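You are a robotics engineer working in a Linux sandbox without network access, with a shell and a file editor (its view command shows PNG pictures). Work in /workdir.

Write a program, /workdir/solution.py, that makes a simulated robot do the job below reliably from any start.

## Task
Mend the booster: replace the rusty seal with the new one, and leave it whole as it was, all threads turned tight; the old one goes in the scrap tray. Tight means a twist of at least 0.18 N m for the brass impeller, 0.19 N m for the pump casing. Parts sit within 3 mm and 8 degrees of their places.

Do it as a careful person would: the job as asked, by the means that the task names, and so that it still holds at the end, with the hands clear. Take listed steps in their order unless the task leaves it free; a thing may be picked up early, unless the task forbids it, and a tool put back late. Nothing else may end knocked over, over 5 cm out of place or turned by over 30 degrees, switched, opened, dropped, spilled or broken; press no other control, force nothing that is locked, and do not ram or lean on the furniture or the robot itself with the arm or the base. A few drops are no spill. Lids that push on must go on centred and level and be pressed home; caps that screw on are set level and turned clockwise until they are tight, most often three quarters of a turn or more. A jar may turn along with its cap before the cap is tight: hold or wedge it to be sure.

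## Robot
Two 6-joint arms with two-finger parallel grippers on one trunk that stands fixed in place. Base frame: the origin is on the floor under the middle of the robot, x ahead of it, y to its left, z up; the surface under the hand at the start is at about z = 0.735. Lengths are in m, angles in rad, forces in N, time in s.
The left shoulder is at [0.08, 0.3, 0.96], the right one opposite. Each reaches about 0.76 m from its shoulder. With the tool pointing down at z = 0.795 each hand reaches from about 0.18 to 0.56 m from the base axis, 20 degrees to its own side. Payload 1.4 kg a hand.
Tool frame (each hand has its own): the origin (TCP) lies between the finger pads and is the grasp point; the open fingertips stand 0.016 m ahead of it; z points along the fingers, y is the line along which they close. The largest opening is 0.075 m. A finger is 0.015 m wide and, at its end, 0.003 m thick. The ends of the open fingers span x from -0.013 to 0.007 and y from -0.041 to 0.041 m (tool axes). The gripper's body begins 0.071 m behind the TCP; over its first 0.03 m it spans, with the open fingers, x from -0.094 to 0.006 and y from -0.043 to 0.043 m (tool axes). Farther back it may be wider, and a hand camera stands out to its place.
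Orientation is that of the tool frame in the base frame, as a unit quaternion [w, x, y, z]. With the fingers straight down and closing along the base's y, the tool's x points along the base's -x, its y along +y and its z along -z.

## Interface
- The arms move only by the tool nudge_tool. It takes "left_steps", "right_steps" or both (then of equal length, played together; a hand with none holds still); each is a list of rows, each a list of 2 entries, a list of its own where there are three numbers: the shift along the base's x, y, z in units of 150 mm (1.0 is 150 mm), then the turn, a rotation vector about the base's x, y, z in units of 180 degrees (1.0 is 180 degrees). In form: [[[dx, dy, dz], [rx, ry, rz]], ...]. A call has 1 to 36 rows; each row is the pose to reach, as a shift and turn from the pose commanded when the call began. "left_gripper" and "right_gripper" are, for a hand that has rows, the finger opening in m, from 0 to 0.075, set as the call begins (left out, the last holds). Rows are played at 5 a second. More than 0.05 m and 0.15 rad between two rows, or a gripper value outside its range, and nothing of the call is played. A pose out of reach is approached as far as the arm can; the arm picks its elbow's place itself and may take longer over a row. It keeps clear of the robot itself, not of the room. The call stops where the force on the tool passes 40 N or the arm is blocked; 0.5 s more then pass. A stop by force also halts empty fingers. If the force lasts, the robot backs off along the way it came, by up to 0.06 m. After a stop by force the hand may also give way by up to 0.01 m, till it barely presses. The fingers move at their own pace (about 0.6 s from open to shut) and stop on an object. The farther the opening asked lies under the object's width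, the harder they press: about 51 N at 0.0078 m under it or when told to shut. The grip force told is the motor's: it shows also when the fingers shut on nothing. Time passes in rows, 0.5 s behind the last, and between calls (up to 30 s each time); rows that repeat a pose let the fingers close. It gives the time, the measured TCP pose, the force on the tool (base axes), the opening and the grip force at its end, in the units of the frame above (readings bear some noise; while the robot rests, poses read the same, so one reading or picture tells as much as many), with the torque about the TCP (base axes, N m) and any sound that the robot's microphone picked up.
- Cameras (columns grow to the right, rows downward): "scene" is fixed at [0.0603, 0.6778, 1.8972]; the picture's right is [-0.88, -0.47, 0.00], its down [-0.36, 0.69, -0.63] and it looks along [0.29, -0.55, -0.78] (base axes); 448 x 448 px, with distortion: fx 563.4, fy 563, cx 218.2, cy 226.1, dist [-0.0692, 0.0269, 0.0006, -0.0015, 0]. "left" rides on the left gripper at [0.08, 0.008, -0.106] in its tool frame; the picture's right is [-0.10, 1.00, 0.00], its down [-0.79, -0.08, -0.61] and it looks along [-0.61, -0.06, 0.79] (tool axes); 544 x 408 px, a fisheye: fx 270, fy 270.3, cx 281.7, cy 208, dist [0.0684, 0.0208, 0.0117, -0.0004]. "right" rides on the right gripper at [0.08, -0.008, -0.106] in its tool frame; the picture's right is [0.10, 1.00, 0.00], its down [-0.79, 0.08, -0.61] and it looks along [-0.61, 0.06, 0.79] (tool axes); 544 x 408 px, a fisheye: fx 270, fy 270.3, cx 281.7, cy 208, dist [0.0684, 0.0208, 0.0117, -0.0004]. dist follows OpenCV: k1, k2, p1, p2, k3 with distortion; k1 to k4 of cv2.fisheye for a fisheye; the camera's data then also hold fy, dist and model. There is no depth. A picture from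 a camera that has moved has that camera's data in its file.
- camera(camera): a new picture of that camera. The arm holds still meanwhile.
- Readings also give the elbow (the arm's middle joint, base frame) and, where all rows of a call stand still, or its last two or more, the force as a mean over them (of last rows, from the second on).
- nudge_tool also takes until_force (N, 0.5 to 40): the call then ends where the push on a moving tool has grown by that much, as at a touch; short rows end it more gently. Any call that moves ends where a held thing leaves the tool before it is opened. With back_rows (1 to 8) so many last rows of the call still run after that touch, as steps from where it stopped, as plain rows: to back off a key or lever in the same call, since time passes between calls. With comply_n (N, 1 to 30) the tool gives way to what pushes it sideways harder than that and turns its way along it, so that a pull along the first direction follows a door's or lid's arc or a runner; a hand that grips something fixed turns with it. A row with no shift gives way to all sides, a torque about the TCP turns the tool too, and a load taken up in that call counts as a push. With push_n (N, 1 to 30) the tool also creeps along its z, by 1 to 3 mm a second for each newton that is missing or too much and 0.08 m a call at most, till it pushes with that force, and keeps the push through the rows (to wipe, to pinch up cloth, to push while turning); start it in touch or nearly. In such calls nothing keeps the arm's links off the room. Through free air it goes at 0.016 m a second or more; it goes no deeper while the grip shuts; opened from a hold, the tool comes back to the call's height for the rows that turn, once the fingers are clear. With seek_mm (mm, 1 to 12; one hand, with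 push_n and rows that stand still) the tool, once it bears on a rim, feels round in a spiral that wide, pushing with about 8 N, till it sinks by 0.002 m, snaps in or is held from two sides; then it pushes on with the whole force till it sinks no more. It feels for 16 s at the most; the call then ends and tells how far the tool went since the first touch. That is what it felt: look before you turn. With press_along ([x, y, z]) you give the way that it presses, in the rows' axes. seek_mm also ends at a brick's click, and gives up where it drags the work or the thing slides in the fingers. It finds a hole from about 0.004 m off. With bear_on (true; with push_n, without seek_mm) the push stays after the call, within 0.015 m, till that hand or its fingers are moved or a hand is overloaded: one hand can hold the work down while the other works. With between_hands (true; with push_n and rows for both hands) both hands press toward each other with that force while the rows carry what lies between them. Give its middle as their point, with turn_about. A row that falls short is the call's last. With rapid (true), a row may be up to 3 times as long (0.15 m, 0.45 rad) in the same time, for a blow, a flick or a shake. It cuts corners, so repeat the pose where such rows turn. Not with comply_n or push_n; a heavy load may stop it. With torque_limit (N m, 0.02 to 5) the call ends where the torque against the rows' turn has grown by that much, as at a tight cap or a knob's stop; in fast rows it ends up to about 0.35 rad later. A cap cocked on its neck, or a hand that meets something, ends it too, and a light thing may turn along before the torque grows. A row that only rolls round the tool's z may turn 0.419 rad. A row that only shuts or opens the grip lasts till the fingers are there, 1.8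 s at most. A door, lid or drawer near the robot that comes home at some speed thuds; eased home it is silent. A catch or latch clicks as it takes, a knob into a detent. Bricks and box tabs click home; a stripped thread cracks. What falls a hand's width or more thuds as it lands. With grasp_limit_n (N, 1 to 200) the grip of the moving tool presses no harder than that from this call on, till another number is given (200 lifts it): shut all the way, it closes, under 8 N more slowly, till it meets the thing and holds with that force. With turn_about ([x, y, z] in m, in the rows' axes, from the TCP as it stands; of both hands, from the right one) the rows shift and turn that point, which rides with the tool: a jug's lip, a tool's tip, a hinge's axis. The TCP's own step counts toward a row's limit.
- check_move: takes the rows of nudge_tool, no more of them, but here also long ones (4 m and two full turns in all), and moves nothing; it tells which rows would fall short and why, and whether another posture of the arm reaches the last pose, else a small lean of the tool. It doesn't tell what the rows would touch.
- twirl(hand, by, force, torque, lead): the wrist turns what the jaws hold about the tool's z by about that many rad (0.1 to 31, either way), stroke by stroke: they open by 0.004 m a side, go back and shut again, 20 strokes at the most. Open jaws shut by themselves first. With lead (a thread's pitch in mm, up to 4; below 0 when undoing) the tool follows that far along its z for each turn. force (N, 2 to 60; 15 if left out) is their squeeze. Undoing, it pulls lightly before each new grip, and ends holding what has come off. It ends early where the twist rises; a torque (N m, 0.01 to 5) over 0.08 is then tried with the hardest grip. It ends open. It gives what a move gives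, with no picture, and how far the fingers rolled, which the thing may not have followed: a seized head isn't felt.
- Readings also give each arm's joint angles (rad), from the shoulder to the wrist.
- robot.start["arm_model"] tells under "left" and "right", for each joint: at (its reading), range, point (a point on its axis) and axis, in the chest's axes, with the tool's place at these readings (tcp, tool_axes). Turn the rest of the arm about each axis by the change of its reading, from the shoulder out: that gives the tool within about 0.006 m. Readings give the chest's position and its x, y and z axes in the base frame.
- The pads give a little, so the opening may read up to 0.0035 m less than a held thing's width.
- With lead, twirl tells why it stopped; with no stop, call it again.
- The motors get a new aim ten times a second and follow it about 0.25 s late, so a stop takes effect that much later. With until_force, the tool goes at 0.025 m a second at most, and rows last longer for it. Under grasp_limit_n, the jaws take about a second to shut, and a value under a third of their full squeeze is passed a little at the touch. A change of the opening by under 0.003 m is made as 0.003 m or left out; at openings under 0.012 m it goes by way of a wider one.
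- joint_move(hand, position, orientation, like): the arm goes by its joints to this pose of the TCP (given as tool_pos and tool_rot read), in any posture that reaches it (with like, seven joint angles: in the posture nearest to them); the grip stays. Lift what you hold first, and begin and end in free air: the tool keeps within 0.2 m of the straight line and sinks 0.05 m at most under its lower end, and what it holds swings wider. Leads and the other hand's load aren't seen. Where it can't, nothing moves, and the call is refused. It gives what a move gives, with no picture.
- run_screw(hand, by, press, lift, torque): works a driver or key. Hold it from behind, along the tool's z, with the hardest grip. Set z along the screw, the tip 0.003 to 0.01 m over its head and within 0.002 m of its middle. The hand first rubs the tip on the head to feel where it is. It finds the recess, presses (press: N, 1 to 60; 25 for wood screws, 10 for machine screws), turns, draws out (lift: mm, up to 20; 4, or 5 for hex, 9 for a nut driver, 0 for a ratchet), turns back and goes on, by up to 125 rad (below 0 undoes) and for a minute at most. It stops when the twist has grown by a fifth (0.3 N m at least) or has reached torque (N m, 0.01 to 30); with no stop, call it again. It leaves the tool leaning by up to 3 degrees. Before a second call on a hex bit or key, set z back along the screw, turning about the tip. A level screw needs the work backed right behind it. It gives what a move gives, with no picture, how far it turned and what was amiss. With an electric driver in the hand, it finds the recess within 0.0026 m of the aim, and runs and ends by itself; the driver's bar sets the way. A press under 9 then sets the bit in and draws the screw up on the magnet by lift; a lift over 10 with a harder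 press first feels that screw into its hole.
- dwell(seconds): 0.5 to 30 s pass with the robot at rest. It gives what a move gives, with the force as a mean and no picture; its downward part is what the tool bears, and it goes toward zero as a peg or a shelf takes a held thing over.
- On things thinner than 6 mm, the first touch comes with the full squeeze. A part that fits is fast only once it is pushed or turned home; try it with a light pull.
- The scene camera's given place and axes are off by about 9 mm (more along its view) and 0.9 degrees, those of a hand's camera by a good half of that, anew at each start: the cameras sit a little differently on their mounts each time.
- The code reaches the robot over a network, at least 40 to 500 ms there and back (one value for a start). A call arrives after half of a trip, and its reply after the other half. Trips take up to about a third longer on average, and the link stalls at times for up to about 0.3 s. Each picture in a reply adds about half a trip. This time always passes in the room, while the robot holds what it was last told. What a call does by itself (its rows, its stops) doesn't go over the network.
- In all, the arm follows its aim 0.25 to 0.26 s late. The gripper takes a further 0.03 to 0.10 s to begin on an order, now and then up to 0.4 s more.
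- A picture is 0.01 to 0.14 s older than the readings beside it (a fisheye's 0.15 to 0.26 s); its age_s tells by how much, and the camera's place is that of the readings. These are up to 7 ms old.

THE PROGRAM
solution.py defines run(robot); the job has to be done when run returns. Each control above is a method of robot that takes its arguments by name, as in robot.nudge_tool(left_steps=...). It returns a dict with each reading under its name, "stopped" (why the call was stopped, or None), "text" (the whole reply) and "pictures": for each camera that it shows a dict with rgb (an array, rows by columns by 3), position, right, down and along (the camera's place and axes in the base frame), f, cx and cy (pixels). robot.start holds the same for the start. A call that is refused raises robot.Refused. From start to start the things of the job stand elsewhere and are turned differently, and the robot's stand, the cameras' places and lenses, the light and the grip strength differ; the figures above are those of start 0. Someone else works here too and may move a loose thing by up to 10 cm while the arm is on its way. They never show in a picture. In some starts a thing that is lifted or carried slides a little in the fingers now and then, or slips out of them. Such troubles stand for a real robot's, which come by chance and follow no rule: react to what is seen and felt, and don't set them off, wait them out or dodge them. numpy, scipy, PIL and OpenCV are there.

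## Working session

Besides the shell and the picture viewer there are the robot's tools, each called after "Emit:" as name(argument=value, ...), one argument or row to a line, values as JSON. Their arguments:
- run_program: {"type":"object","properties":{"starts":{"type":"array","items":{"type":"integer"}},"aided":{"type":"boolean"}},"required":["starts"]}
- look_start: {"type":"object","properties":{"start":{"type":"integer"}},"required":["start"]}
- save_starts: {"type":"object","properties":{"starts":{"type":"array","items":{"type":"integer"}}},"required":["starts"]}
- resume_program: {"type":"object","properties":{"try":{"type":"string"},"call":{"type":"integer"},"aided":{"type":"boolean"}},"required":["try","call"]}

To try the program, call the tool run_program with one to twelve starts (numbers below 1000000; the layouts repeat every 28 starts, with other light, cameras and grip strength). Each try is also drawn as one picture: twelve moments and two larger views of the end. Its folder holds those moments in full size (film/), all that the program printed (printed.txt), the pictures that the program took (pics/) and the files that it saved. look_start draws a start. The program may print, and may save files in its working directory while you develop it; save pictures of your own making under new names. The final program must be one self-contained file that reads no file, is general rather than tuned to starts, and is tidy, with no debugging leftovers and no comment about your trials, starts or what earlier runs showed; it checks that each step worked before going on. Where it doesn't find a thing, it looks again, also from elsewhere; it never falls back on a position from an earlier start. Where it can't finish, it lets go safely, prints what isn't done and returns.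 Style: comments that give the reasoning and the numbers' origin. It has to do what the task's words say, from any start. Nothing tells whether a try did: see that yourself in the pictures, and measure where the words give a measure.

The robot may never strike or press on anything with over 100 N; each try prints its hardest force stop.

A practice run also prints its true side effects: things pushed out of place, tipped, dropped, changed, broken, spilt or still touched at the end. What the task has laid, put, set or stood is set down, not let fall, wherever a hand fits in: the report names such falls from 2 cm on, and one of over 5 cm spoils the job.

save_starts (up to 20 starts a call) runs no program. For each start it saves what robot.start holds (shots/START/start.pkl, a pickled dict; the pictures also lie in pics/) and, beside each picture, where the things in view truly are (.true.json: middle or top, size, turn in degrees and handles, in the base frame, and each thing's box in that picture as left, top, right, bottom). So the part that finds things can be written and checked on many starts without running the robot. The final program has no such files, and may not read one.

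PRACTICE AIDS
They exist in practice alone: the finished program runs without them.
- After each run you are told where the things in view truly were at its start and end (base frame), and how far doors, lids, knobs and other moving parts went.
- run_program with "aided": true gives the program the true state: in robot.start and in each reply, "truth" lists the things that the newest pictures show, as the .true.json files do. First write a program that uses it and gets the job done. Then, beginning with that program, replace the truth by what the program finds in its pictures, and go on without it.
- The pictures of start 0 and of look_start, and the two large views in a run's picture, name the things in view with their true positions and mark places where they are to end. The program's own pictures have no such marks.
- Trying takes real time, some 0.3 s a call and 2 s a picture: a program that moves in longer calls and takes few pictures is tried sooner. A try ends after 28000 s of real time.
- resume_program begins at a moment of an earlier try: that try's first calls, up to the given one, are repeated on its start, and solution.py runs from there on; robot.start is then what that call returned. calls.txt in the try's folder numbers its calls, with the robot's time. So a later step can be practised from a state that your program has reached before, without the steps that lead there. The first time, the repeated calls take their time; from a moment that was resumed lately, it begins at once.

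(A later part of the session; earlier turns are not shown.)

```bash
cd /workdir; sed -n 470,910p dev/p5_job.py
```

```text
        return costs + 2 * np.maximum(np.linalg.norm((places - arm.shoulder)[:, :2], axis=1) - 0.42, 0)

    def plan_spot(self, arm):
        """A free place for the held part from which it can go to the pump, with the hand's heading and tilt there.

        The tilt is the one that stands the part most nearly upright.
        """
        part, things, upright = arm.part, self.obstacles(but=arm.part), tilt_of(arm.hold)
        fitter, best = self.fitter(arm, part), np.clip(upright, ALL_TILTS[0], ALL_TILTS[-1])
        places = (BOARD_Z + max(part.grip_height, TIPS)) * UP + grid([0.1, 0.36, 0], 0.02)
        # An arm keeps to its own side of the pump, unless it passes the part to the other one.
        places = places[arm.side * places[:, 1] > (0 if fitter is arm else -0.15)]
        places = places[np.argsort(self.spot_costs(arm, places))]
        cylinders = np.array(things + self.avoided)
        gaps = (np.linalg.norm(places[:, None, :2] - cylinders[:, :2], axis=-1) - cylinders[:, 2]).min(1) - part.radius
        # A part that will come down on its side needs room to topple, and a heading across the arm's reach: there
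        # the hand can tilt both ways.
        topples = abs(upright - best) > 0.6
        for tilt, wanted in product(best * np.array([1, 0.7, 0.4, 0]), (0.022, 0.012, 0.004)):
            for point in places[gaps > 2 * wanted + topples * part.radius][:60]:
                yaws = self.headings(arm, point)
                yaws = yaws[np.abs(yaws - arm.radial(point)) > 1.1] if topples else yaws
                options = sorted((self.worth(arm, part, point, yaw, tilt, things)[0], yaw) for yaw in yaws)
                yaw = next((yaw for worth, yaw in options[::-1]
                            if worth > wanted - 0.01 * topples and self.can_stoop(arm, part, point, yaw, tilt)), None)
                if yaw is not None and self.leaves_room(part, point, wanted) and (
                        fitter is arm or self.gets_at(fitter, part, point, things)):
                    return point, yaw, tilt
        raise Trouble(f"there is no room on the board for the {part.name}")

    def gets_at(self, arm, part, point, things):
        return any(self.worth(arm, part, point, yaw, self.tilt, things)[1] > 0.004
                   and self.can_stoop(arm, part, point, yaw, self.tilt) for yaw in self.headings(arm, point))

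    def leaves_room(self, part, point, wanted):
        """Whether the new seal, which is fetched first, can still be got at once the part stands at a point."""
        seal = self.new
        if seal is part or seal.frame is None:
            return True
        grip = self.grip_point(seal)
        hand = grasp_pose(grip, (self.left if grip[1] > 0 else self.right).radial(grip), TILTS[0])
        return clearance(hand, seal.opening, [(*point[:2], part.radius, BOARD_Z + part.height)]) > wanted

    # ------------------------------------------------------------ handling parts

    def grip(self, arm, part, frame):
        """Shut the fingers on a part that lies so; a toppled one may be caught askew, or by its corners."""
        if not arm.shut(part, 0.002 if stands(frame) else 0.008):
            return False
        arm.part, arm.hold = part, part.hold(arm.tool, frame)
        part.frame, part.handled, part.quality = None, True, np.inf
        return True

    def pick(self, part):
        """Take a loose part up. It is looked at last from just above, as it may be moved meanwhile."""
        arm, yaw, tilt = self.plan_pick(part)
        part.misses += 1
        planned, point = part.frame, self.grip_point(part)
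        high, low = self.travel_height(arm) - point[2], apply(planned, part.hull)[:, 2].max() + 0.025 - point[2]
        things = self.obstacles(but=part)
        while low < high and clearance(grasp_pose(point + low * UP, yaw, tilt), part.opening, things) < 0.008:
            low += 0.01
        for height in (max(high, 0.06), low):
            self.travel(arm, grasp_pose(point + height * UP, yaw, tilt), part.opening)
            before = self.grip_heading(part)[0]
            self.follow(self.look(arm), part)
            if part.frame is None or not part.lies_alike(part.frame, planned):
                return None
            point = self.grip_point(part)
            if part is self.casing and stands(part.frame):
                yaw += wrap(yaw_of(part.frame) - yaw, np.pi / 3)
            elif abs(part.frame[2, 2]) < 0.9:
                yaw += wrap(self.grip_heading(part)[0] - before, np.pi)
        target = grasp_pose(point, yaw, tilt)
        arm.settle(raised(target, low), 0.0015)
        sure = stands(part.frame)
        if arm.lower(target, 0.007) or arm.tool[2, 3] - target[2, 3] < (0.003 if sure else 0.008):
            if self.grip(arm, part, part.frame) and (sure or self.comes_free(arm, 0.018)):
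                part.misses = 0
                return arm
            arm.let_go(part.opening)
        arm.go(raised(target, low + 0.01), step=0.01)
        return None

    def put_down(self, arm, place, yaw, tilt):
        """Set the held part on a level surface at `place`, let go and rise."""
        part = arm.part

        def goal():
            slant = tilt_of(arm.hold) - tilt
            return part.resting(place, rot(UP * yaw) @ rot([0, slant * (abs(slant) > 0.1), 0]))

        self.travel(arm, raised(goal(), 0.03) @ inv(arm.hold))
        self.look(arm)
        target = goal()
        # A part that is gripped low hangs above the fingertips, which touch first.
        tips = apply(target @ inv(arm.hold), PADS)[2] - TIPS
        arm.lower(raised(target, max(place[2] - tips, 0) - 0.002), 0.005)
        if arm.load[2, 3] - target[2, 3] > 0.012:
            self.avoided.append((*place[:2], 0.02, BOARD_Z))
            raise Trouble(f"something is in the way under the {part.name}")
        frame = flat_pose(*arm.load[:2, 3], yaw_of(arm.load), place[2]) if stands(target) else None
        self.release(arm)
        part.frame = frame

    def release(self, arm):
        rise = apply(arm.load, arm.part.hull)[:, 2].max() - apply(arm.tool, PADS)[2] + 0.035
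        arm.relax()
        arm.let_go(arm.part.opening)
        arm.go(raised(arm.tool, rise), step=0.01)

    def set_aside(self, arm):
        part, (point, yaw, tilt) = arm.part, self.plan_spot(arm)
        self.put_down(arm, np.r_[point[:2], BOARD_Z], yaw, tilt)
        if part.frame is None:
            self.find_part(part)

    def scrap(self, arm):
        """Set the held seal down in the tray, which is looked at last from right above; False if out of reach."""
        for _ in range(5):
            planned = self.tray
            tilts = [np.clip(tilt_of(arm.hold), 0, 0.7), 0.45, 0.15]
            for tilt, turn in product(tilts, (0, 0.3, -0.3, 0.6, -0.6)):
                yaw = arm.radial(planned) + turn
                low, high = (grasp_pose([*planned[:2], TRAY_Z + height], yaw, tilt) for height in (0.015, 0.15))
                if arm.reaches(low, high):
                    break
            else:
                return False
            self.travel(arm, high)
            if not self.see_tray(self.look(arm)):
                self.find_tray([arm])
            elif np.linalg.norm(self.tray - planned) < 0.012:
                self.put_down(arm, np.r_[self.tray[:2], TRAY_Z], yaw, tilt)
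                return True
        raise Trouble("the tray doesn't stay in its place")

    # ------------------------------------------------------------ at the pump

    def hover(self, arm, part, yaw, tilt):
        """Look at the pump from just above the part that is on top."""
        self.travel(arm, grasp_pose(self.on_axis(self.top() + 0.03), yaw, tilt), part.opening)
        return self.look(arm)

    def height_on_pump(self, picture, part):
        """The height at which the part's underside is seen on the pump's axis, or None."""
        fit = self.fit_on_axis(picture, part)
        self.part_fit = fit  # DEV
        return fit and (inv(picture.frame) @ fit.frame)[2, 3]

    def grip_on_pump(self, arm, part, z, yaw, tilt):
        """With the open hand about the part or just above it, grip it; its underside is at height z."""
        for _ in range(3):
            target = grasp_pose(self.on_axis(z + part.grip_height), yaw, tilt)
            if arm.tool[2, 3] - target[2, 3] > 0.008:
                arm.settle(raised(target, arm.tool[2, 3] - target[2, 3]), 0.0015)
                arm.lower(target, 0.008)
            arm.settle(target, 0.0013)
            if self.grip(arm, part, pose(self.on_axis(z))):
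                return
            arm.let_go(part.opening)
            arm.go(raised(target, 0.03), step=0.01)
            picture = self.look(arm)
            if part is self.casing:
                yaw += wrap(yaw_of(self.see_hexagon(picture, pose(self.on_axis(z)))) - yaw, np.pi / 3)
        part.on_pump, part.handled = False, True
        raise Trouble(f"the {part.name} can't be gripped on the pump")

    def swing(self, arm, angle, step, **options):
        """Turn the held part about the pump's axis, following its thread; tells of any stop."""
        part, start, before = arm.part, arm.aim, yaw_of(arm.tool)
        count = int(abs(angle) / step) + 1
        stop = arm.play([about(self.on_axis(0), UP * share, UP * part.lead * share) @ start
                         for share in np.arange(1, count + 1) * angle / count], **options)
        part.undone += wrap(yaw_of(arm.tool) - before)
        return stop

    def regrip(self, arm, toward):
        """Open, swing back toward one end of the window, and grip again; the casing by two flats."""
        part, yaw = arm.part, yaw_of(arm.tool)
        arm.relax()
        arm.let_go(part.opening)
        back = toward - yaw
        if part is self.casing:
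            back = np.fix(back / (np.pi / 3) + 0.04 * np.sign(back)) * np.pi / 3
        arm.go(*(grasp_pose(self.on_axis(part.level() + part.grip_height + 0.003), yaw + back * share, self.tilt)
                 for share in np.linspace(0, 1, int(abs(back) / 0.1) + 2)))
        self.look(arm)
        self.grip_on_pump(arm, part, part.level(), yaw + back, self.tilt)

    def comes_free(self, arm, pull=0.012):
        """Pull with a few newtons; a part that stays on its thread is let down again."""
        start = arm.tool
        arm.go(raised(start, pull), step=0.003)
        if arm.tool[2, 3] - start[2, 3] > 0.003:
            arm.part.on_pump, arm.part.undone = False, arm.part.thread
            return True
        arm.go(start, step=0.006)
        return False

    def unscrew(self, part):
        arm, (first, last) = self.worker, self.window
        # Views from across the window teach the joints' offsets, on which the strokes' roundness depends.
        for yaw in (last, (first + last) / 2, first) if part is self.casing else (first,):
            picture = self.hover(arm, part, yaw, self.tilt)
        if part is self.casing:
            yaw += (yaw_of(self.see_hexagon(picture, pose(self.on_axis(part.level())))) - yaw) % (np.pi / 3)
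            self.hover(arm, part, yaw, self.tilt)
        # A part that has been handled before may come free at any time.
        due = -np.inf if part.handled else part.thread - 1.0
        self.grip_on_pump(arm, part, part.level(), yaw, self.tilt)
        if part.undone > due and self.comes_free(arm):
            return arm
        for _ in range(int(part.thread) + 8):
            # The first degrees of a thread can bind against the way back; a light pull or a turn forward frees them.
            binds = self.swing(arm, last - yaw_of(arm.tool), 0.1, torque_limit=1.0)
            if binds:
                arm.relax()
            if (binds or part.undone > due) and self.comes_free(arm):
                return arm
            if binds:
                self.regrip(arm, last)
                self.swing(arm, -0.6, 0.04, torque_limit=0.3)
            self.regrip(arm, first)
        raise Trouble(f"the {part.name} doesn't come off its thread")

    def pull_off(self, part):
        """Grip a part that only sits on the pump. The old seal goes best with the hand on the tray's side."""
        arms = sorted(self.arms, key=lambda arm: arm is not self.fitter(self.worker, part))
        for arm, tilt in product(arms, (self.tilt, *TILTS)):
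            if self.serves_pump(arm, part, tilt):
                yaw = arm.radial(self.on_axis(0))
                self.hover(arm, part, yaw, tilt)
                z = self.height_on_pump(self.hover(arm, part, yaw, tilt), part)
                self.grip_on_pump(arm, part, z if part.handled and z and z > part.seat + 0.004 else part.seat, yaw, tilt)
                return arm
        raise Trouble(f"the {part.name} is out of reach")

    def lift_out(self, arm):
        """Draw the held part up along the axis, turning the hand back to where the arm reaches highest."""
        part = arm.part
        part.on_pump = False
        start, back = arm.load, arm.radial(self.on_axis(0)) - yaw_of(arm.load)
        rise = self.top() + 0.015 - start[2, 3]
        arm.go(*(flat_pose(*self.on_axis(0)[:2], yaw_of(start) + back * max(2 * share - 1, 0), start[2, 3] + rise * share)
                 @ inv(arm.hold) for share in np.linspace(0.1, 1, 10)), step=0.004)
        self.look(arm)
        if arm.load[2, 3] < self.top() - 0.002:
            raise Trouble(f"the {part.name} hasn't come off")

    def check_hold(self, arm):
        """A part that has slid or swung far in the fingers is better set down and gripped anew."""
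        part = arm.part
        pads = apply(inv(arm.hold), PADS)
        serves = any(self.serves_pump(arm, part, tilt_of(arm.hold) + slack) for slack in (0, 0.05, -0.05))
        if not serves or arm.width > part.width + 0.003 or abs(pads[2] - max(part.grip_height, TIPS)) > 0.009:
            raise Trouble(f"the {part.name} doesn't stay as it is gripped")

    def insert(self, arm):
        """Lower the held part along the pump's axis until it rests on its seat or on the start of its thread."""
        part, yaw = arm.part, arm.radial(self.on_axis(0))
        part.undone = part.thread

        def centred(z, tap=(0, 0)):
            # On average the pictures put a held part 0.6 mm too far from the camera.
            return flat_pose(*self.on_axis(0)[:2], yaw, z) @ flat_pose(*np.add(tap, (0.6, 0)) * 0.001)

        self.travel(arm, centred(max(self.top(), part.ledges[0]) + 0.013) @ inv(arm.hold))
        self.look(arm)
        self.check_hold(arm)
        arm.settle(centred(max(self.top(), part.ledges[0]) + 0.011), 0.0007)
        for ledge in part.ledges:
            for tap in TAPS:
                arm.lower(centred(ledge + 0.006, tap), 0.003)
                self.look(arm)
                if arm.lower(centred(ledge - 0.004, tap), 0.002, 0.0006):
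                    break
                self.look(arm, strained=True)
                if arm.load[2, 3] < ledge - 0.0025:
                    break
                self.blocked(arm, ledge)  # DEV
                arm.go(centred(ledge + 0.014, tap) @ inv(arm.hold), step=0.005)
                self.check_hold(arm)
            else:
                raise Trouble(f"the {part.name} doesn't go on")
        arm.lower(centred(part.level() - 0.004), 0.003, guided=True)
        # Within the collar a part's lower edge is hidden, so there the hand's height has to tell.
        self.look(arm, strained=True, weigh_load=bool(part.thread))
        if arm.load[2, 3] > part.level() + 0.004:
            raise Trouble(f"the {part.name} doesn't go home")
        part.on_pump = True

    def tighten(self, arm):
        """Turn on by single degrees until the twist is enough; False if the part just turns along."""
        start = yaw_of(arm.tool)
        for _ in range(30):
            lag = wrap(yaw_of(arm.tool) - yaw_of(arm.aim))
            if arm.twist > TIGHT and lag > 0.05:
                return True
            if yaw_of(arm.tool) < self.window[0] - 0.04 or (start - yaw_of(arm.tool) > 0.1 and lag < 0.03):
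                break
            self.swing(arm, -0.022, 0.011)
        return False

    def stroke(self, arm):
        """Turn clockwise to the window's end; tells whether the part got tight on the way."""
        for _ in range(12):
            left = yaw_of(arm.tool) - self.window[0]
            if left < 0.06:
                break
            # A stop comes a third of a second late, so the last 50 degrees are turned slowly.
            free = arm.part.undone - 0.9
            angle, step = (min(left, free), 0.07) if free > 0.1 else (min(left, 0.6), 0.02)
            stop = self.swing(arm, -angle, step, torque_limit=0.3)
            if (stop or wrap(yaw_of(arm.tool) - yaw_of(arm.aim)) > 0.05) and self.tighten(arm):
                return True
        return False

    def screw_on(self, arm):
        part = arm.part
        # The flat impeller may lie askew in the fingers; let go on its shaft, it settles level.
        if part is self.impeller:
            self.regrip(arm, self.window[1])
        for count in range(int(part.thread) + 8):
            if self.stroke(arm):
                if part.undone > 2.5:
                    raise Trouble(f"the {part.name} jams on its thread")
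                part.undone = 0.0
                return
            if count == 0 and self.comes_free(arm):
                raise Trouble(f"the {part.name} doesn't take its thread")
            self.regrip(arm, self.window[1])
        raise Trouble(f"the {part.name} doesn't get tight")

    # ------------------------------------------------------------ the steps

    def fetch(self, part):
        """Get a part into a hand, from wherever it is."""
        for _ in range(6):
            if part.frame is None and not part.on_pump:
                self.find_part(part)
            if part.on_pump:
                arm = self.unscrew(part) if part.thread else self.pull_off(part)
                self.lift_out(arm)
                return arm
            arm = self.pick(part)
            if arm:
                return arm
        raise Trouble(f"the {part.name} can't be gripped")

    def take_off(self, part):
        if part is self.rusty and part.frame is None and not part.on_pump:
            self.find_part(part)
            if part.frame is not None and self.on_ground(apply(part.frame, part.middle))[2] == TRAY_Z:
                return
        arm = self.fetch(part)
        if part is not self.rusty:
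            self.set_aside(arm)
        elif not self.scrap(arm):
            raise Trouble("the tray is out of reach")

    def put_on(self, part):
        arm = self.fetch(part)
        self.check_hold(arm)
        self.insert(arm)
        if part.thread:
            self.screw_on(arm)
        self.release(arm)
        z = self.height_on_pump(self.look(arm), part)
        if z and z > part.seat + 0.005:
            raise Trouble(f"the {part.name} stands proud of its seat")

    def withdraw(self, part):
        """Leave what was under way so that the hand ends empty and above everything."""
        arm = self.active
        if arm is None:
            return
        arm.relax()
        if arm.part and np.linalg.norm(arm.load[:3, 3] - self.on_axis(part.level())) < 0.008:
            part.on_pump = not self.comes_free(arm)
        if part.on_pump or not arm.part:
            arm.let_go(max(part.opening, arm.width))
        # A part that is lost may lie on top of the pump.
        rise = self.travel_height(arm) + (0 if arm.part else 0.03) - apply(arm.tool, PADS)[2]
        arm.go(raised(arm.tool, max(rise, 0.01)), step=0.008)
        self.look(arm)
        if arm.part:
            self.set_aside(arm)

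    def attempt(self, step, part):
        """Do a step; after any trouble, draw back, see how things lie, and begin it anew."""
        failure = None
        for _ in range(8):
            try:
                if failure:
                    self.withdraw(part)
                return step(part)
            except Trouble as trouble:
                failure = trouble
                self.note(trouble)  # DEV
        raise failure

    def blocked(self, arm, ledge):  # DEV
        pass  # DEV

    def note(self, trouble):  # DEV
        pass  # DEV

    def survey(self):
        self.see_tray(self.get_bearings(self.right))
        self.park(self.right)
        picture = self.get_bearings(self.left)
        self.active = self.left
        self.find_part(self.new, picture)
        if self.tray is None:
            self.find_tray(self.arms)
        self.choose_worker()

    def mend(self):
        self.survey()
        for part in (self.casing, self.diffuser, self.impeller, self.rusty):
            self.attempt(self.take_off, part)
        for part in (self.new, self.impeller, self.diffuser, self.casing):
            self.attempt(self.put_on, part)
        self.park(self.active)


def run(robot):
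    job = Job(robot)
    try:
        job.mend()
    except Trouble as trouble:
        print("Not done:", trouble)
```

```bash
cd /workdir; cat dev/p3_parts.py; cat dev/p2_models.py
```

```text
def casing_edges(eye):
    edges = Edges()
    add_rim(edges, eye, 0.0412, 0, LOW, BRIGHT, 1, OUTLINE)
    add_sides(edges, eye, 0.0412, 0.004, 0.038, BRIGHT, 1)
    add_rim(edges, eye, 0.0404, 0.0474, HIGH, BRIGHT, 1, OUTLINE, [(0.025, 0.05, 0.072), (0.034, 0.05, 0.059)])
    add_rim(edges, eye, 0.012, 0.0715, TOP, WARM, 1, HOLE)
    add_rim(edges, eye, 0.015, 0.0715, TOP, WARM, -1, HOLE)
    corners = 0.0235 * heading(np.arange(7) * np.pi / 3) + 0.071 * UP
    for start, end in zip(corners, corners[1:]):
        out = unit((start + end) * [1, 1, 0])
        if ((eye - start) @ out < 0) == (eye[2] > 0.071) and clear_of(start[None], eye, [(0, 0, 0.041, 0, 0.047)])[0]:
            edges.line(start, end, 10, out + UP, BRIGHT, 1, DETAIL)
        elif eye[2] > 0.071:
            edges.line(start, end, 10, out, COLOUR, 1, DETAIL)
    return edges


def diffuser_edges(eye):
    edges = Edges()
    add_rim(edges, eye, 0.0305, 0, LOW, COLOUR, 1, OUTLINE)
    add_sides(edges, eye, 0.0305, 0.002, 0.038, COLOUR, 1)
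    add_rim(edges, eye, 0.0305, 0.0393, HIGH, COLOUR, 1, OUTLINE, [(0.017, 0.039, 0.049)])
    add_rim(edges, eye, 0.012, 0.0478, TOP, BRIGHT, 1, HOLE)
    add_rim(edges, eye, 0.0275, 0, UNDER, BRIGHT, 1, HOLE)
    if unit(eye - 0.048 * UP)[2] > GRAZING:
        add_rim(edges, eye, 0.0305, 0.0387, NEAR, COLOUR, 1, DETAIL, weight=0.3)
    else:
        add_rim(edges, eye, 0.016, 0.048, HIGH, COLOUR, 1, OUTLINE, [(0.03, 0, 0.039)])
    return edges


def impeller_edges(eye):
    edges = Edges()
    add_rim(edges, eye, 0.026, 0, LOW if eye[2] > 0 else ALL, WARM, -1, OUTLINE, weight=2)
    add_rim(edges, eye, 0.00445, 0.0139, TOP, BRIGHT, 1, HOLE)
    add_rim(edges, eye, 0.0088, 0.0139, TOP, BRIGHT, -1, DETAIL, weight=0.5)
    add_rim(edges, eye, 0.00445, 0, UNDER, BRIGHT, 1, HOLE)
    return edges


def new_seal_edges(eye):
    edges = Edges()
    add_rim(edges, eye, 0.013, 0, LOW, COLOUR, 1, OUTLINE)
    add_sides(edges, eye, 0.0128, 0, 0.02, COLOUR, 1)
    add_rim(edges, eye, 0.0128, 0.015, NEAR, WARM, -1, DETAIL, weight=0.5)
    add_rim(edges, eye, 0.0128, 0.02, HIGH, COLOUR, 1, OUTLINE)
    add_rim(edges, eye, 0.0128, 0.005, NEAR, WARM, 1, DETAIL, weight=0.5)
    if not 0 < eye[2] < 0.02:
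        add_rim(edges, eye, 0.0128, np.clip(eye[2], 0, 0.02), NEAR, COLOUR, 1, DETAIL)
    add_rim(edges, eye, 0.0069, 0.02, TOP, WARM, 1, HOLE)
    add_rim(edges, eye, 0.0069, 0, UNDER, WARM, 1, HOLE)
    return edges


def rusty_seal_edges(eye):
    edges = Edges()
    add_rim(edges, eye, 0.0127, 0, LOW, COLOUR, 1, OUTLINE)
    add_sides(edges, eye, 0.0129, 0.002, 0.02, COLOUR, 1)
    add_rim(edges, eye, 0.0129, 0.0197, HIGH, COLOUR, 1, OUTLINE)
    add_rim(edges, eye, 0.0063, 0.0197, TOP, WARM, 1, HOLE)
    add_rim(edges, eye, 0.0063, 0, UNDER, COLOUR, 1, HOLE)
    return edges


# ---------------------------------------------------------------- finding things by their colours

# Bounds on brightness, warmth and redness, each less that of the wood in the same light, and how soft they are.
DARK = (-9, -9, -9), (-0.65, 0.15, 0.1)
GREY = (-0.55, -0.62, -0.24), (9, -0.2, 0.0)
STEEL = (-1.6, -0.62, -0.24), (9, -0.12, 0.02)
COOL = (-9, -9, -9), (9, -0.3, 0.0)
BRASS = (-9, 0.33, -0.1), (9, 9, 0.48)
BLUISH = (-9, -9, -9), (-0.3, -0.62, 0.0)
MOTOR = (-9, -9, -9), (-0.3, -0.85, -0.33)
RUST = (-9, -0.1, 0.11), (-0.45, 0.5, 0.42)
RED = (-9, -0.1, 0.42), (9, 9, 9)
SOFTNESS = np.array([0.25, 0.15, 0.07])
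MOTOR_PROBES = [(0.04, 0.772, NEAR, MOTOR, 1), (0.04, 0.805, NEAR, MOTOR, 1), (0.038, MOTOR_Z, SIDES, MOTOR, 1),
                (0.055, 0.754, NEAR, MOTOR, -1), (0.042, 0.84, NEAR, MOTOR, -1), (0.052, MOTOR_Z, SIDES, MOTOR, -1)]
TRAY_PROBES = [(0.02, 0.012, ALL, RED, 1), (0.04, 0.015, ALL, RED, 2), (0.072, 0.015, ALL, RED, -1)]
PROBE_ANGLES = {NEAR: np.linspace(-0.9, 0.9, 5), LOW: np.linspace(-0.9, 0.9, 5), SIDES: np.array([-1.45, 1.45])}


def colour_scores(picture, frames, probes):
    """How well a round thing's colours fit at each of its poses in the camera's frame: 1 at best.

    A probe is (radius, height, arc, colour, weight); a negative weight says that the colour has ended there.
    """
    turn, shift = frames[:, :3, :3], frames[:, :3, 3]
    eye = -np.einsum("kji,kj->ki", turn, shift)
    score, total = np.zeros((2, len(frames)))
    for radius, z, arc, (low, high), weight in probes:
        rise = unit(eye - z * UP)[:, 2]
        facing = np.arctan2(eye[:, 1], eye[:, 0]) + np.pi * (arc == LOW) * (rise < 0)
        # An end face counts as far as it is turned to the eye.
        weight = weight * np.clip({TOP: rise, UNDER: -rise}.get(arc, 1) / 0.8, 0, 1)
        points = radius * heading(facing[:, None] + PROBE_ANGLES.get(arc, np.arange(8) * np.pi / 4)) + z * UP
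        pixels = picture.project(np.einsum("kij,knj->kni", turn, points) + shift[:, None])
        tones = picture.sample(pixels, picture.tones)
        match = np.clip((np.minimum(tones - low, high - tones) / SOFTNESS).min(-1) + 0.5, 0, 1)
        seen = picture.shows(pixels)
        score += weight * (match * seen).sum(1) / np.maximum(seen.sum(1), 0.7 * seen.shape[1])
        total += np.maximum(weight, 0)
    return score / total


def edge_scores(picture, frames, edges):
    """The share of a thing's edges that has a fitting contrast across it, for each of its poses."""
    points, tangents, across, channel, sign = (column[::2] for column in edges.arrays()[:5])
    pixels, ahead, beside = (picture.project(np.einsum("kij,nj->kni", frames[:, :3, :3], points + 2e-4 * way)
                                             + frames[:, None, :3, 3]) for way in (0, tangents, across))
    normals = unit(ahead - pixels)[..., ::-1] * [1, -1]
    normals *= 2 * np.sign(((beside - pixels) * normals).sum(-1))[..., None]
    rise = contrast(picture.sample(pixels + normals) - picture.sample(pixels - normals), channel, sign)
    return (np.clip(rise / 25, -0.3, 1) * picture.shows(pixels)).mean(1)


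def shifted(frame, shifts):
    """Copies of a pose, moved along the outer frame's axes."""
    frames = np.tile(frame, (len(shifts), 1, 1))
    frames[:, :3, 3] += shifts
    return frames


def find_motor(picture, frame, places):
    """At which of these places in a frame the pump's blue motor stands, if at any."""
    scores = colour_scores(picture, frame @ shifted(np.eye(4), places), MOTOR_PROBES)
    return places[scores >= 0.95 * scores.max()].mean(0) if scores.max() > 0.4 else None


class Part:
    """A loose part: its looks, how it is held, how it sits in the pump, and where it is.

    `profile` lists the corners (radius, height) of its hull. `seat` is the height of its underside in the pump, and
    `ledges` are those at which it can catch on the way there.
    """

    def __init__(self, name, edges, probes, profile, width, opening, squeeze, grip_height, seat, ledges=(),
                 turns=0, lead=0.0, reversible=False):
        self.name, self.edges, self.probes = name, edges, probes
        self.radius, self.height = np.max(profile, 0)
        self.hull = np.vstack([radius * heading(np.arange(16) * np.pi / 8) + z * UP for radius, z in profile])
        self.middle, self.reversible = UP * self.height / 2, reversible
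        self.width, self.opening, self.squeeze, self.grip_height = width, opening, squeeze, grip_height
        self.seat, self.ledges, self.thread, self.lead = seat, ledges, 2 * np.pi * turns, lead / (2 * np.pi)
        # Its pose while it lies loose and has been seen; on the pump, the angle by which it is unscrewed.
        self.frame, self.on_pump, self.undone, self.handled = None, True, 0.0, False
        # How well it fitted when it was last seen in the hand, and how often the hand has missed it since.
        self.quality, self.misses = np.inf, 0

    def level(self):
        """The height of its underside on the pump."""
        return self.seat + self.lead * np.clip(self.undone, 0, self.thread)

    def bottom(self, frame):
        return apply(frame, self.hull)[:, 2].min()

    def reverse(self, frame):
        return frame @ about(self.middle, [np.pi, 0, 0])

    def hold(self, tool, frame):
        """Its pose in the tool's frame, once the pads have centred it and squared it up."""
        hold = inv(tool) @ frame
        hold = self.reverse(hold) if self.reversible and hold[2, 2] > 0 else hold
        rotation = rot([0, np.arctan2(hold[0, 2], hold[2, 2]), 0])
        return pose(apply(hold, self.middle) * [1, 0, 1] - rotation @ self.middle, rotation)

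    def lies_alike(self, one, other):
        along = one[:3, 2] @ other[:3, 2]
        return (np.linalg.norm(apply(one, self.middle) - apply(other, self.middle)) < 0.012
                and (abs(along) if self.reversible else along) > 0.95)

    def resting(self, place, rotation):
        """Its pose when it rests, turned so, on a level surface with its middle over `place`."""
        return pose(place - (rotation @ self.middle) * [1, 1, 0] - self.bottom(pose(rotation=rotation)) * UP, rotation)

    def fit(self, picture, frame, spread, reaches=(4, 3, 2, 2)):
        fit = Fit(picture, frame, self.edges, spread, reaches, self.middle)
        fit.colour = colour_scores(picture, fit.frame[None], self.probes)[0]
        fit.quality = fit.share() + 0.4 * fit.colour
        fit.sound = fit.share() > 0.3 and fit.colour > 0.35 and fit.quality > 0.58
        return fit

    def find(self, picture, frames, spread, penalty=0.0):
        """The best fit that grows out of these poses in the camera's frame, or None if the part isn't there.

        The colours tell roughly where it may be; around each such place the edges pick the poses worth a fit.
        """
        penalty = np.broadcast_to(penalty, len(frames))
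        colours = colour_scores(picture, frames, self.probes)
        middles = frames[:, :3, 3] + frames[:, :3, :3] @ self.middle
        best, most = None, 0.0
        for seed in best_apart(np.where(colours > 0.3, colours, -np.inf), middles, 0.025, 3):
            near = np.flatnonzero((np.linalg.norm(middles - middles[seed], axis=1) < 0.025)
                                  & (colours > 0.6 * colours[seed]))
            near = near[np.argsort(-colours[near])[:2500]]
            scores = edge_scores(picture, frames[near], self.edges(inv(frames[seed])[:3, 3]))
            for k in near[best_apart(scores + 0.3 * colours[near] - penalty[near], middles[near], 0.0025, 5)]:
                fit = self.fit(picture, frames[k], spread)
                if fit.sound and fit.quality - penalty[k] > most:
                    best, most = fit, fit.quality - penalty[k]
        return best

    def fits_turned(self, picture, frames, shifts):
        """Fits from poses in the world that differ in their turn, each at the best of these shifts."""
        starts = []
        for frame in frames:
            tries = picture.frame @ shifted(frame, shifts)
            colours = colour_scores(picture, tries, self.probes)
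            near = np.argsort(-colours)[:60]
            scores = colours[near] + edge_scores(picture, tries[near], self.edges(inv(tries[near[0]])[:3, 3]))
            starts.append((scores.max(), tries[near[scores.argmax()]]))
        # Poses 30 degrees apart leave the outline up to a quarter of the radius off.
        reach = np.clip(0.25 * self.radius * picture.focal[0] / np.linalg.norm(starts[0][1][:3, 3]), 4, 10)
        return [self.fit(picture, start, [0.004] * 3 + [0.2] * 3, np.geomspace(reach, 2, 7))
                for _, start in sorted(starts, key=lambda start: -start[0])[:24]]


def make_parts():
    casing = Part("casing", casing_edges,
                  [(0.04, 0.008, NEAR, DARK, 1), (0.04, 0.03, NEAR, DARK, 1), (0.036, 0.05, ALL, DARK, 1),
                   (0.019, 0.071, ALL, DARK, 1), (0.0135, 0.0715, TOP, DARK, -0.7), (0.046, 0.025, SIDES, DARK, -1),
                   (0.045, -0.002, LOW, DARK, -0.5)],
                  [(0.041, 0), (0.041, 0.048), (0.0235, 0.072)], width=0.0395, opening=MAX_OPEN, squeeze=200,
                  grip_height=0.068, seat=0.840, ledges=(0.879,), turns=2, lead=0.003)
    diffuser = Part("diffuser", diffuser_edges,
                    [(0.0305, 0.006, NEAR, GREY, 0.5), (0.0305, 0.025, NEAR, GREY, 1), (0.026, 0.04, ALL, GREY, 1.5),
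                     (0.036, 0.02, SIDES, GREY, -0.7), (0.034, -0.002, LOW, GREY, -0.7)],
                    [(0.0305, 0), (0.0305, 0.04), (0.016, 0.048)], width=0.0602, opening=MAX_OPEN, squeeze=30,
                    grip_height=0.033, seat=0.839, ledges=(0.871, 0.847))
    impeller = Part("impeller", impeller_edges,
                    [(0.023, 0.002, NEAR, BRASS, 1), (0.016, 0.006, ALL, BRASS, 1), (0.022, 0.003, SIDES, BRASS, 1),
                     (0.03, 0, LOW, BRASS, -1), (0.031, 0.002, SIDES, BRASS, -0.5)],
                    [(0.026, 0), (0.025, 0.012), (0.009, 0.014)], width=0.0502, opening=0.07, squeeze=200,
                    grip_height=0.008, seat=0.859, ledges=(0.870,), turns=3, lead=0.00125)
    rusty = Part("rusty seal", rusty_seal_edges,
                 [(0.0127, 0.003, NEAR, RUST, 1), (0.013, 0.016, NEAR, RUST, 1), (0.0105, 0.02, ALL, RUST, 1),
                  (0.016, 0.008, SIDES, RUST, -0.5), (0.0155, -0.001, LOW, RUST, -0.5)],
                 [(0.013, 0), (0.013, 0.02)], width=0.0248, opening=0.04, squeeze=30, grip_height=0.018, seat=0.839,
                 reversible=True)
    new = Part("new seal", new_seal_edges,
               [(0.012, 0.009, NEAR, COOL, 0.3), (0.018, 0.009, SIDES, COOL, -0.1)]
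               + [probe for z, end in ((0.02, TOP), (0, UNDER)) for probe in
                  ((0.003, z, end, BLUISH, 1), (0.01, z, end, STEEL, 0.7), (0.01, z, end, BLUISH, -0.7))],
               [(0.013, 0), (0.013, 0.02)], width=0.0248, opening=0.044, squeeze=30, grip_height=0.0175, seat=0.839,
               ledges=(0.870, 0.858), reversible=True)
    return casing, diffuser, impeller, rusty, new
# ---------------------------------------------------------------- the hand as its camera sees it

MAX_OPEN = 0.075
# Outline of a finger in the tool's frame, its pad at y = 0: the pad's far edge, then the finger's back.
PAD_EDGE = np.array([[0.0049, 0, 0.0166], [-0.0081, 0, 0.0153], [-0.0463, 0, -0.0420]])
BACK_EDGE = np.array([[0.0070, 0.0022, 0.0159], [0.0088, 0.0061, -0.0144], [0.0106, 0.0173, -0.0461]])


def nominal_mount(side):
    """The camera's pose in the tool's frame; side is +1 for the left hand, -1 for the right."""
    along = unit([-0.6093, -0.0597 * side, 0.7907])
    right = np.array([-0.0975 * side, 0.9952, 0])
    right = unit(right - along * (right @ along))
    return pose([0.0795, 0.0078 * side, -0.106], np.column_stack([right, np.cross(along, right), along]))


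def finger_outline(finger, width):
    return [(edge + [0, width / 2, 0]) * [1, finger, 1] for edge in (PAD_EDGE, BACK_EDGE)]


def gripper_edges(side):
    """The open gripper's outline, which is dark against all that lies behind it."""
    edges = Edges()
    for finger in (-1, 1):
        pad, back = finger_outline(finger, MAX_OPEN)
        edges.line(pad[0], pad[1], 4, [0, -finger, 0.3], BRIGHT)
        edges.line(pad[1], 0.1 * pad[1] + 0.9 * pad[2], 22, [0, -finger, 0], BRIGHT)
        edges.line(back[0], back[1], 14, [0, finger, 0], BRIGHT)
        edges.line(back[1], back[2], 16, [0, finger, 0], BRIGHT)
        edges.line((2 * pad[0] + back[0]) / 3, (pad[0] + 2 * back[0]) / 3, 2, UP, BRIGHT)
    edges.line([0.005, 0.008 * side, -0.0621], [0.005, 0.022 * side, -0.0621], 8, UP, BRIGHT)
    edges.line([0.005, -0.016 * side, -0.0722], [0.005, -0.002 * side, -0.0722], 8, UP, BRIGHT)
    return edges


def fit_mount(picture, side):
    """Fit the open fingers' outline, which tells the camera's true pose on the tool."""
    mount = nominal_mount(side)
    edges = gripper_edges(side)
    fits = [Fit(picture, inv(mount), lambda eye: edges, [0.0035] * 3 + [0.005] * 3, [14, 8, 5, 3, 2, 2],
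                mount[:3, 3], [dx, dy, dz, 0, 0, 0])
            for dx, dz in ((0.004, 0.004), (-0.004, -0.004), (0.004, -0.004), (-0.004, 0.004))
            for dy in (-0.005, 0, 0.005)]
    return max(fits, key=lambda fit: fit.merit)


def hide_gripper(picture, mount, width):
    to_camera = inv(mount)
    for finger in (-1, 1):
        pad, back = finger_outline(finger, width)
        root = np.array([[0.011, width / 2 + 0.02, -0.06], [0.011, width / 2, -0.06],
                         [-0.06, width / 2, -0.065]]) * [1, finger, 1]
        picture.hide(apply(to_camera, np.vstack([pad[:2], back[:2], (pad[1] + pad[2]) / 2])), 2)
        picture.hide(apply(to_camera, np.vstack([pad[1:], back[1:], root])), 2)
    body = [[0.008, y, z] for y in np.linspace(-0.06, 0.06, 7) for z in (-0.059, -0.15)]
    picture.hide(apply(to_camera, body), 2)


# ---------------------------------------------------------------- shapes
# All sizes are measured in pictures of the things. The world's frame is the board's: its origin is on the floor
# under the board's middle. The pump's frame has its origin on the floor under the shaft. A loose part's frame has
# its origin in the middle of its underside and z along its axis.

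TABLE_Z, BOARD_Z = 0.735, 0.747
BOARD_HALF = np.array([0.165, 0.44])
PLATE_HALF, PLATE_Z = np.array([0.0599, 0.0648]), 0.7543
MOTOR_Z, COLLAR_Z, SHAFT_Z = 0.79, 0.847, 0.870
# Pieces of a circle about a round thing's axis: all of it; the arc on the wall that faces the eye; its two ends;
# the arc that is outline, on a wall's low or high corner; all of it, if it is in view on the top or the underside.
ALL, NEAR, SIDES, LOW, HIGH, TOP, UNDER = range(7)
GRAZING = 0.15


def clear_of(points, eye, cylinders):
    """Which points the eye sees past upright cylinders (x, y, radius, bottom, top)."""
    seen = np.ones(len(points), bool)
    way = eye - points
    flat = np.maximum((way[:, :2]**2).sum(1), 1e-12)
    rise = np.where(np.abs(way[:, 2]) < 1e-9, 1e-9, way[:, 2])
    for x, y, radius, bottom, top in cylinders:
        ends = np.sort(np.stack([(bottom - points[:, 2]) / rise, (top - points[:, 2]) / rise]), 0)
        first, last = np.maximum(ends[0], 0), np.minimum(ends[1], 1)
        offset = points[:, :2] - [x, y]
        nearest = np.clip(-(offset * way[:, :2]).sum(1) / flat, first, np.maximum(first, last))
        seen &= (first >= last) | (np.linalg.norm(offset + nearest[:, None] * way[:, :2], axis=1) > radius)
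    return seen


def rectangle_sides(half, frame=np.eye(4)):
    corners = apply(frame, np.array([[1, -1, 0], [1, 1, 0], [-1, 1, 0], [-1, -1, 0]]) * [half[0], half[1], 0])
    return [(corners[k], corners[(k + 1) % 4], frame[:3, :3] @ heading(k * np.pi / 2)) for k in range(4)]


def tangent_angle(eye, radius):
    return np.arccos(min(radius / max(np.linalg.norm(eye[:2]), 1e-6), 1))


def add_rim(edges, eye, radius, z, arc, channel, sign, group, hidden_by=(), weight=1.0):
    """A circle about the axis, or an arc of it; `sign` holds outward, and on a wall downward."""
    half, rise = tangent_angle(eye, radius), unit(eye - z * UP)[2]
    if (arc == TOP and rise < GRAZING) or (arc == UNDER and rise > -GRAZING):
        return
    near, far = (-half, half), (half, 2 * np.pi - half)
    first, last = {NEAR: near, LOW: near if rise > 0 else far, HIGH: far if rise > 0 else near}.get(arc, (0, 2 * np.pi))
    count = max(int((last - first) * np.sqrt(radius) * 70), 1)
    out = heading(np.arctan2(eye[1], eye[0]) + first + (last - first) * (np.arange(count) + 0.5) / count)
    points = radius * out + z * UP
    seen = clear_of(points, eye, [(0, 0, *cylinder) for cylinder in hidden_by])
    across = out * (arc != NEAR) + UP * {NEAR: -1, LOW: -1, HIGH: 1}.get(arc, 0)
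    edges.add(points[seen], np.cross(UP, out[seen]), across[seen], channel, sign, group, weight)


def add_sides(edges, eye, radius, bottom, top, channel, sign, group=OUTLINE):
    """The two lines where a cylinder's wall turns away from the eye."""
    for turn in (-1, 1):
        out = heading(np.arctan2(eye[1], eye[0]) + turn * tangent_angle(eye, radius))
        count = int((top - bottom) * np.linalg.norm(unit(eye - top * UP)[:2]) / 0.0016) + 1
        edges.line(radius * out + bottom * UP, radius * out + top * UP, count, out, channel, sign, group)


def bench_edges(eye, board, stack):
    """Edges of the pump's body and of the board, whose pose is given in the pump's frame, if it is given.

    `stack` lists what sits on the pump as cylinders (radius, bottom, top).
    """
    edges = Edges()
    for start, end, out in [] if board is None else rectangle_sides(BOARD_HALF, board):
        level = UP * (TABLE_Z if (eye - start) @ out > 0 else BOARD_Z)
        edges.line(start + level, end + level, int(np.linalg.norm(end - start) / 0.008), out, WARM, -1, BOARD, 0.5)
    for start, end, out in rectangle_sides(PLATE_HALF):
        level = UP * (BOARD_Z if (eye - start) @ out > 0 else PLATE_Z)
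        edges.line(start + level, end + level, 40, out, BRIGHT, 1, PLATE)
    ring = heading(np.arange(10) * np.pi / 5)
    for centre in np.array([[1, 1, 1], [1, -1, 1], [-1, 1, 1], [-1, -1, 1]]) * [0.0493, 0.0543, 0.7577]:
        far = ring[ring @ unit((eye - centre) * [1, 1, 0]) < 0.4]
        edges.add(centre + 0.0032 * far, np.cross(UP, far), far, BRIGHT, -1, SCREWS)
    columns = edges.arrays()
    seen = clear_of(columns[0], eye, [(0, 0, 0.045, 0.753, 0.847), (0.06, 0, 0.016, 0.82, 0.845)]
                    + [(0, 0, radius + 0.003, bottom, top) for radius, bottom, top in stack])
    edges.parts = [[column[seen] for column in columns]]
    add_sides(edges, eye, 0.042, 0.826, 0.837, BRIGHT, 1, FLANGE)
    add_rim(edges, eye, 0.042, 0.8265, NEAR, WARM, -1, FLANGE)
    # The bright ring round the seal's seat, as far as the collar and the parts leave it in view.
    if all(radius < 0.03 for radius, _, _ in stack) and eye[2] - 0.841 > 0.5 * np.linalg.norm(eye[:2]):
        add_rim(edges, eye, 0.01645, 0.8419, ALL, BRIGHT, -1, DETAIL, [(0.007, 0.84, 0.871), *stack])
    return edges


def bench_guesses(picture, camera, motor, stack):
    """Poses of the camera in the pump's frame that best lay the board's outline on the border of the wood.

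    `camera` is its pose by the readings, whose turn may be 7 degrees off; `motor` is the ray on which it sees
    the pump's blue motor. For each turn that is tried, that ray tells where the camera stands.
    """
    points, _, normals, _, _, group, _ = edge_pixels(picture, lambda points, _: apply(inv(camera), points),
                                                     bench_edges(camera[:3, 3], np.eye(4), stack))
    outline = group <= PLATE
    points, normals = points[outline], normals[outline] * np.where(group[outline] == BOARD, 1, -1)[:, None]
    turns = grid([0.12, 0.12, 0.12], 0.02)
    rotations = Rotation.from_rotvec(turns).as_matrix() @ camera[:3, :3]
    rays = rotations @ motor
    eyes = MOTOR_Z * UP + rays * (camera[2, 3] - MOTOR_Z) / rays[:, 2:]
    pixels = picture.project(np.einsum("kji,knj->kni", rotations, points - eyes[:, None]))
    wood = np.clip(cv2.GaussianBlur(picture.tones[..., 1], (0, 0), 2), -0.5, 0)
    score = ((picture.sample(pixels - 5 * normals, wood) - picture.sample(pixels + 5 * normals, wood))
             * picture.shows(pixels)).sum(1)
    return [pose(eyes[k], rotations[k]) for k in best_apart(score, turns, 0.05, 4)]


def grid(reach, step):
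    """Shifts that fill a box of half sizes `reach`."""
    axes = [np.arange(-round(half / step), round(half / step) + 1) * step for half in reach]
    return np.stack(np.meshgrid(*axes), -1).reshape(-1, 3)


def best_apart(score, places, distance, count):
    """The best scores' indices, with no two places nearer than the distance."""
    score, best = np.array(score, float), []
    while len(best) < count and np.isfinite(score).any():
        best.append(score.argmax())
        score[np.linalg.norm(places - places[best[-1]], axis=1) < distance] = -np.inf
    return best
```

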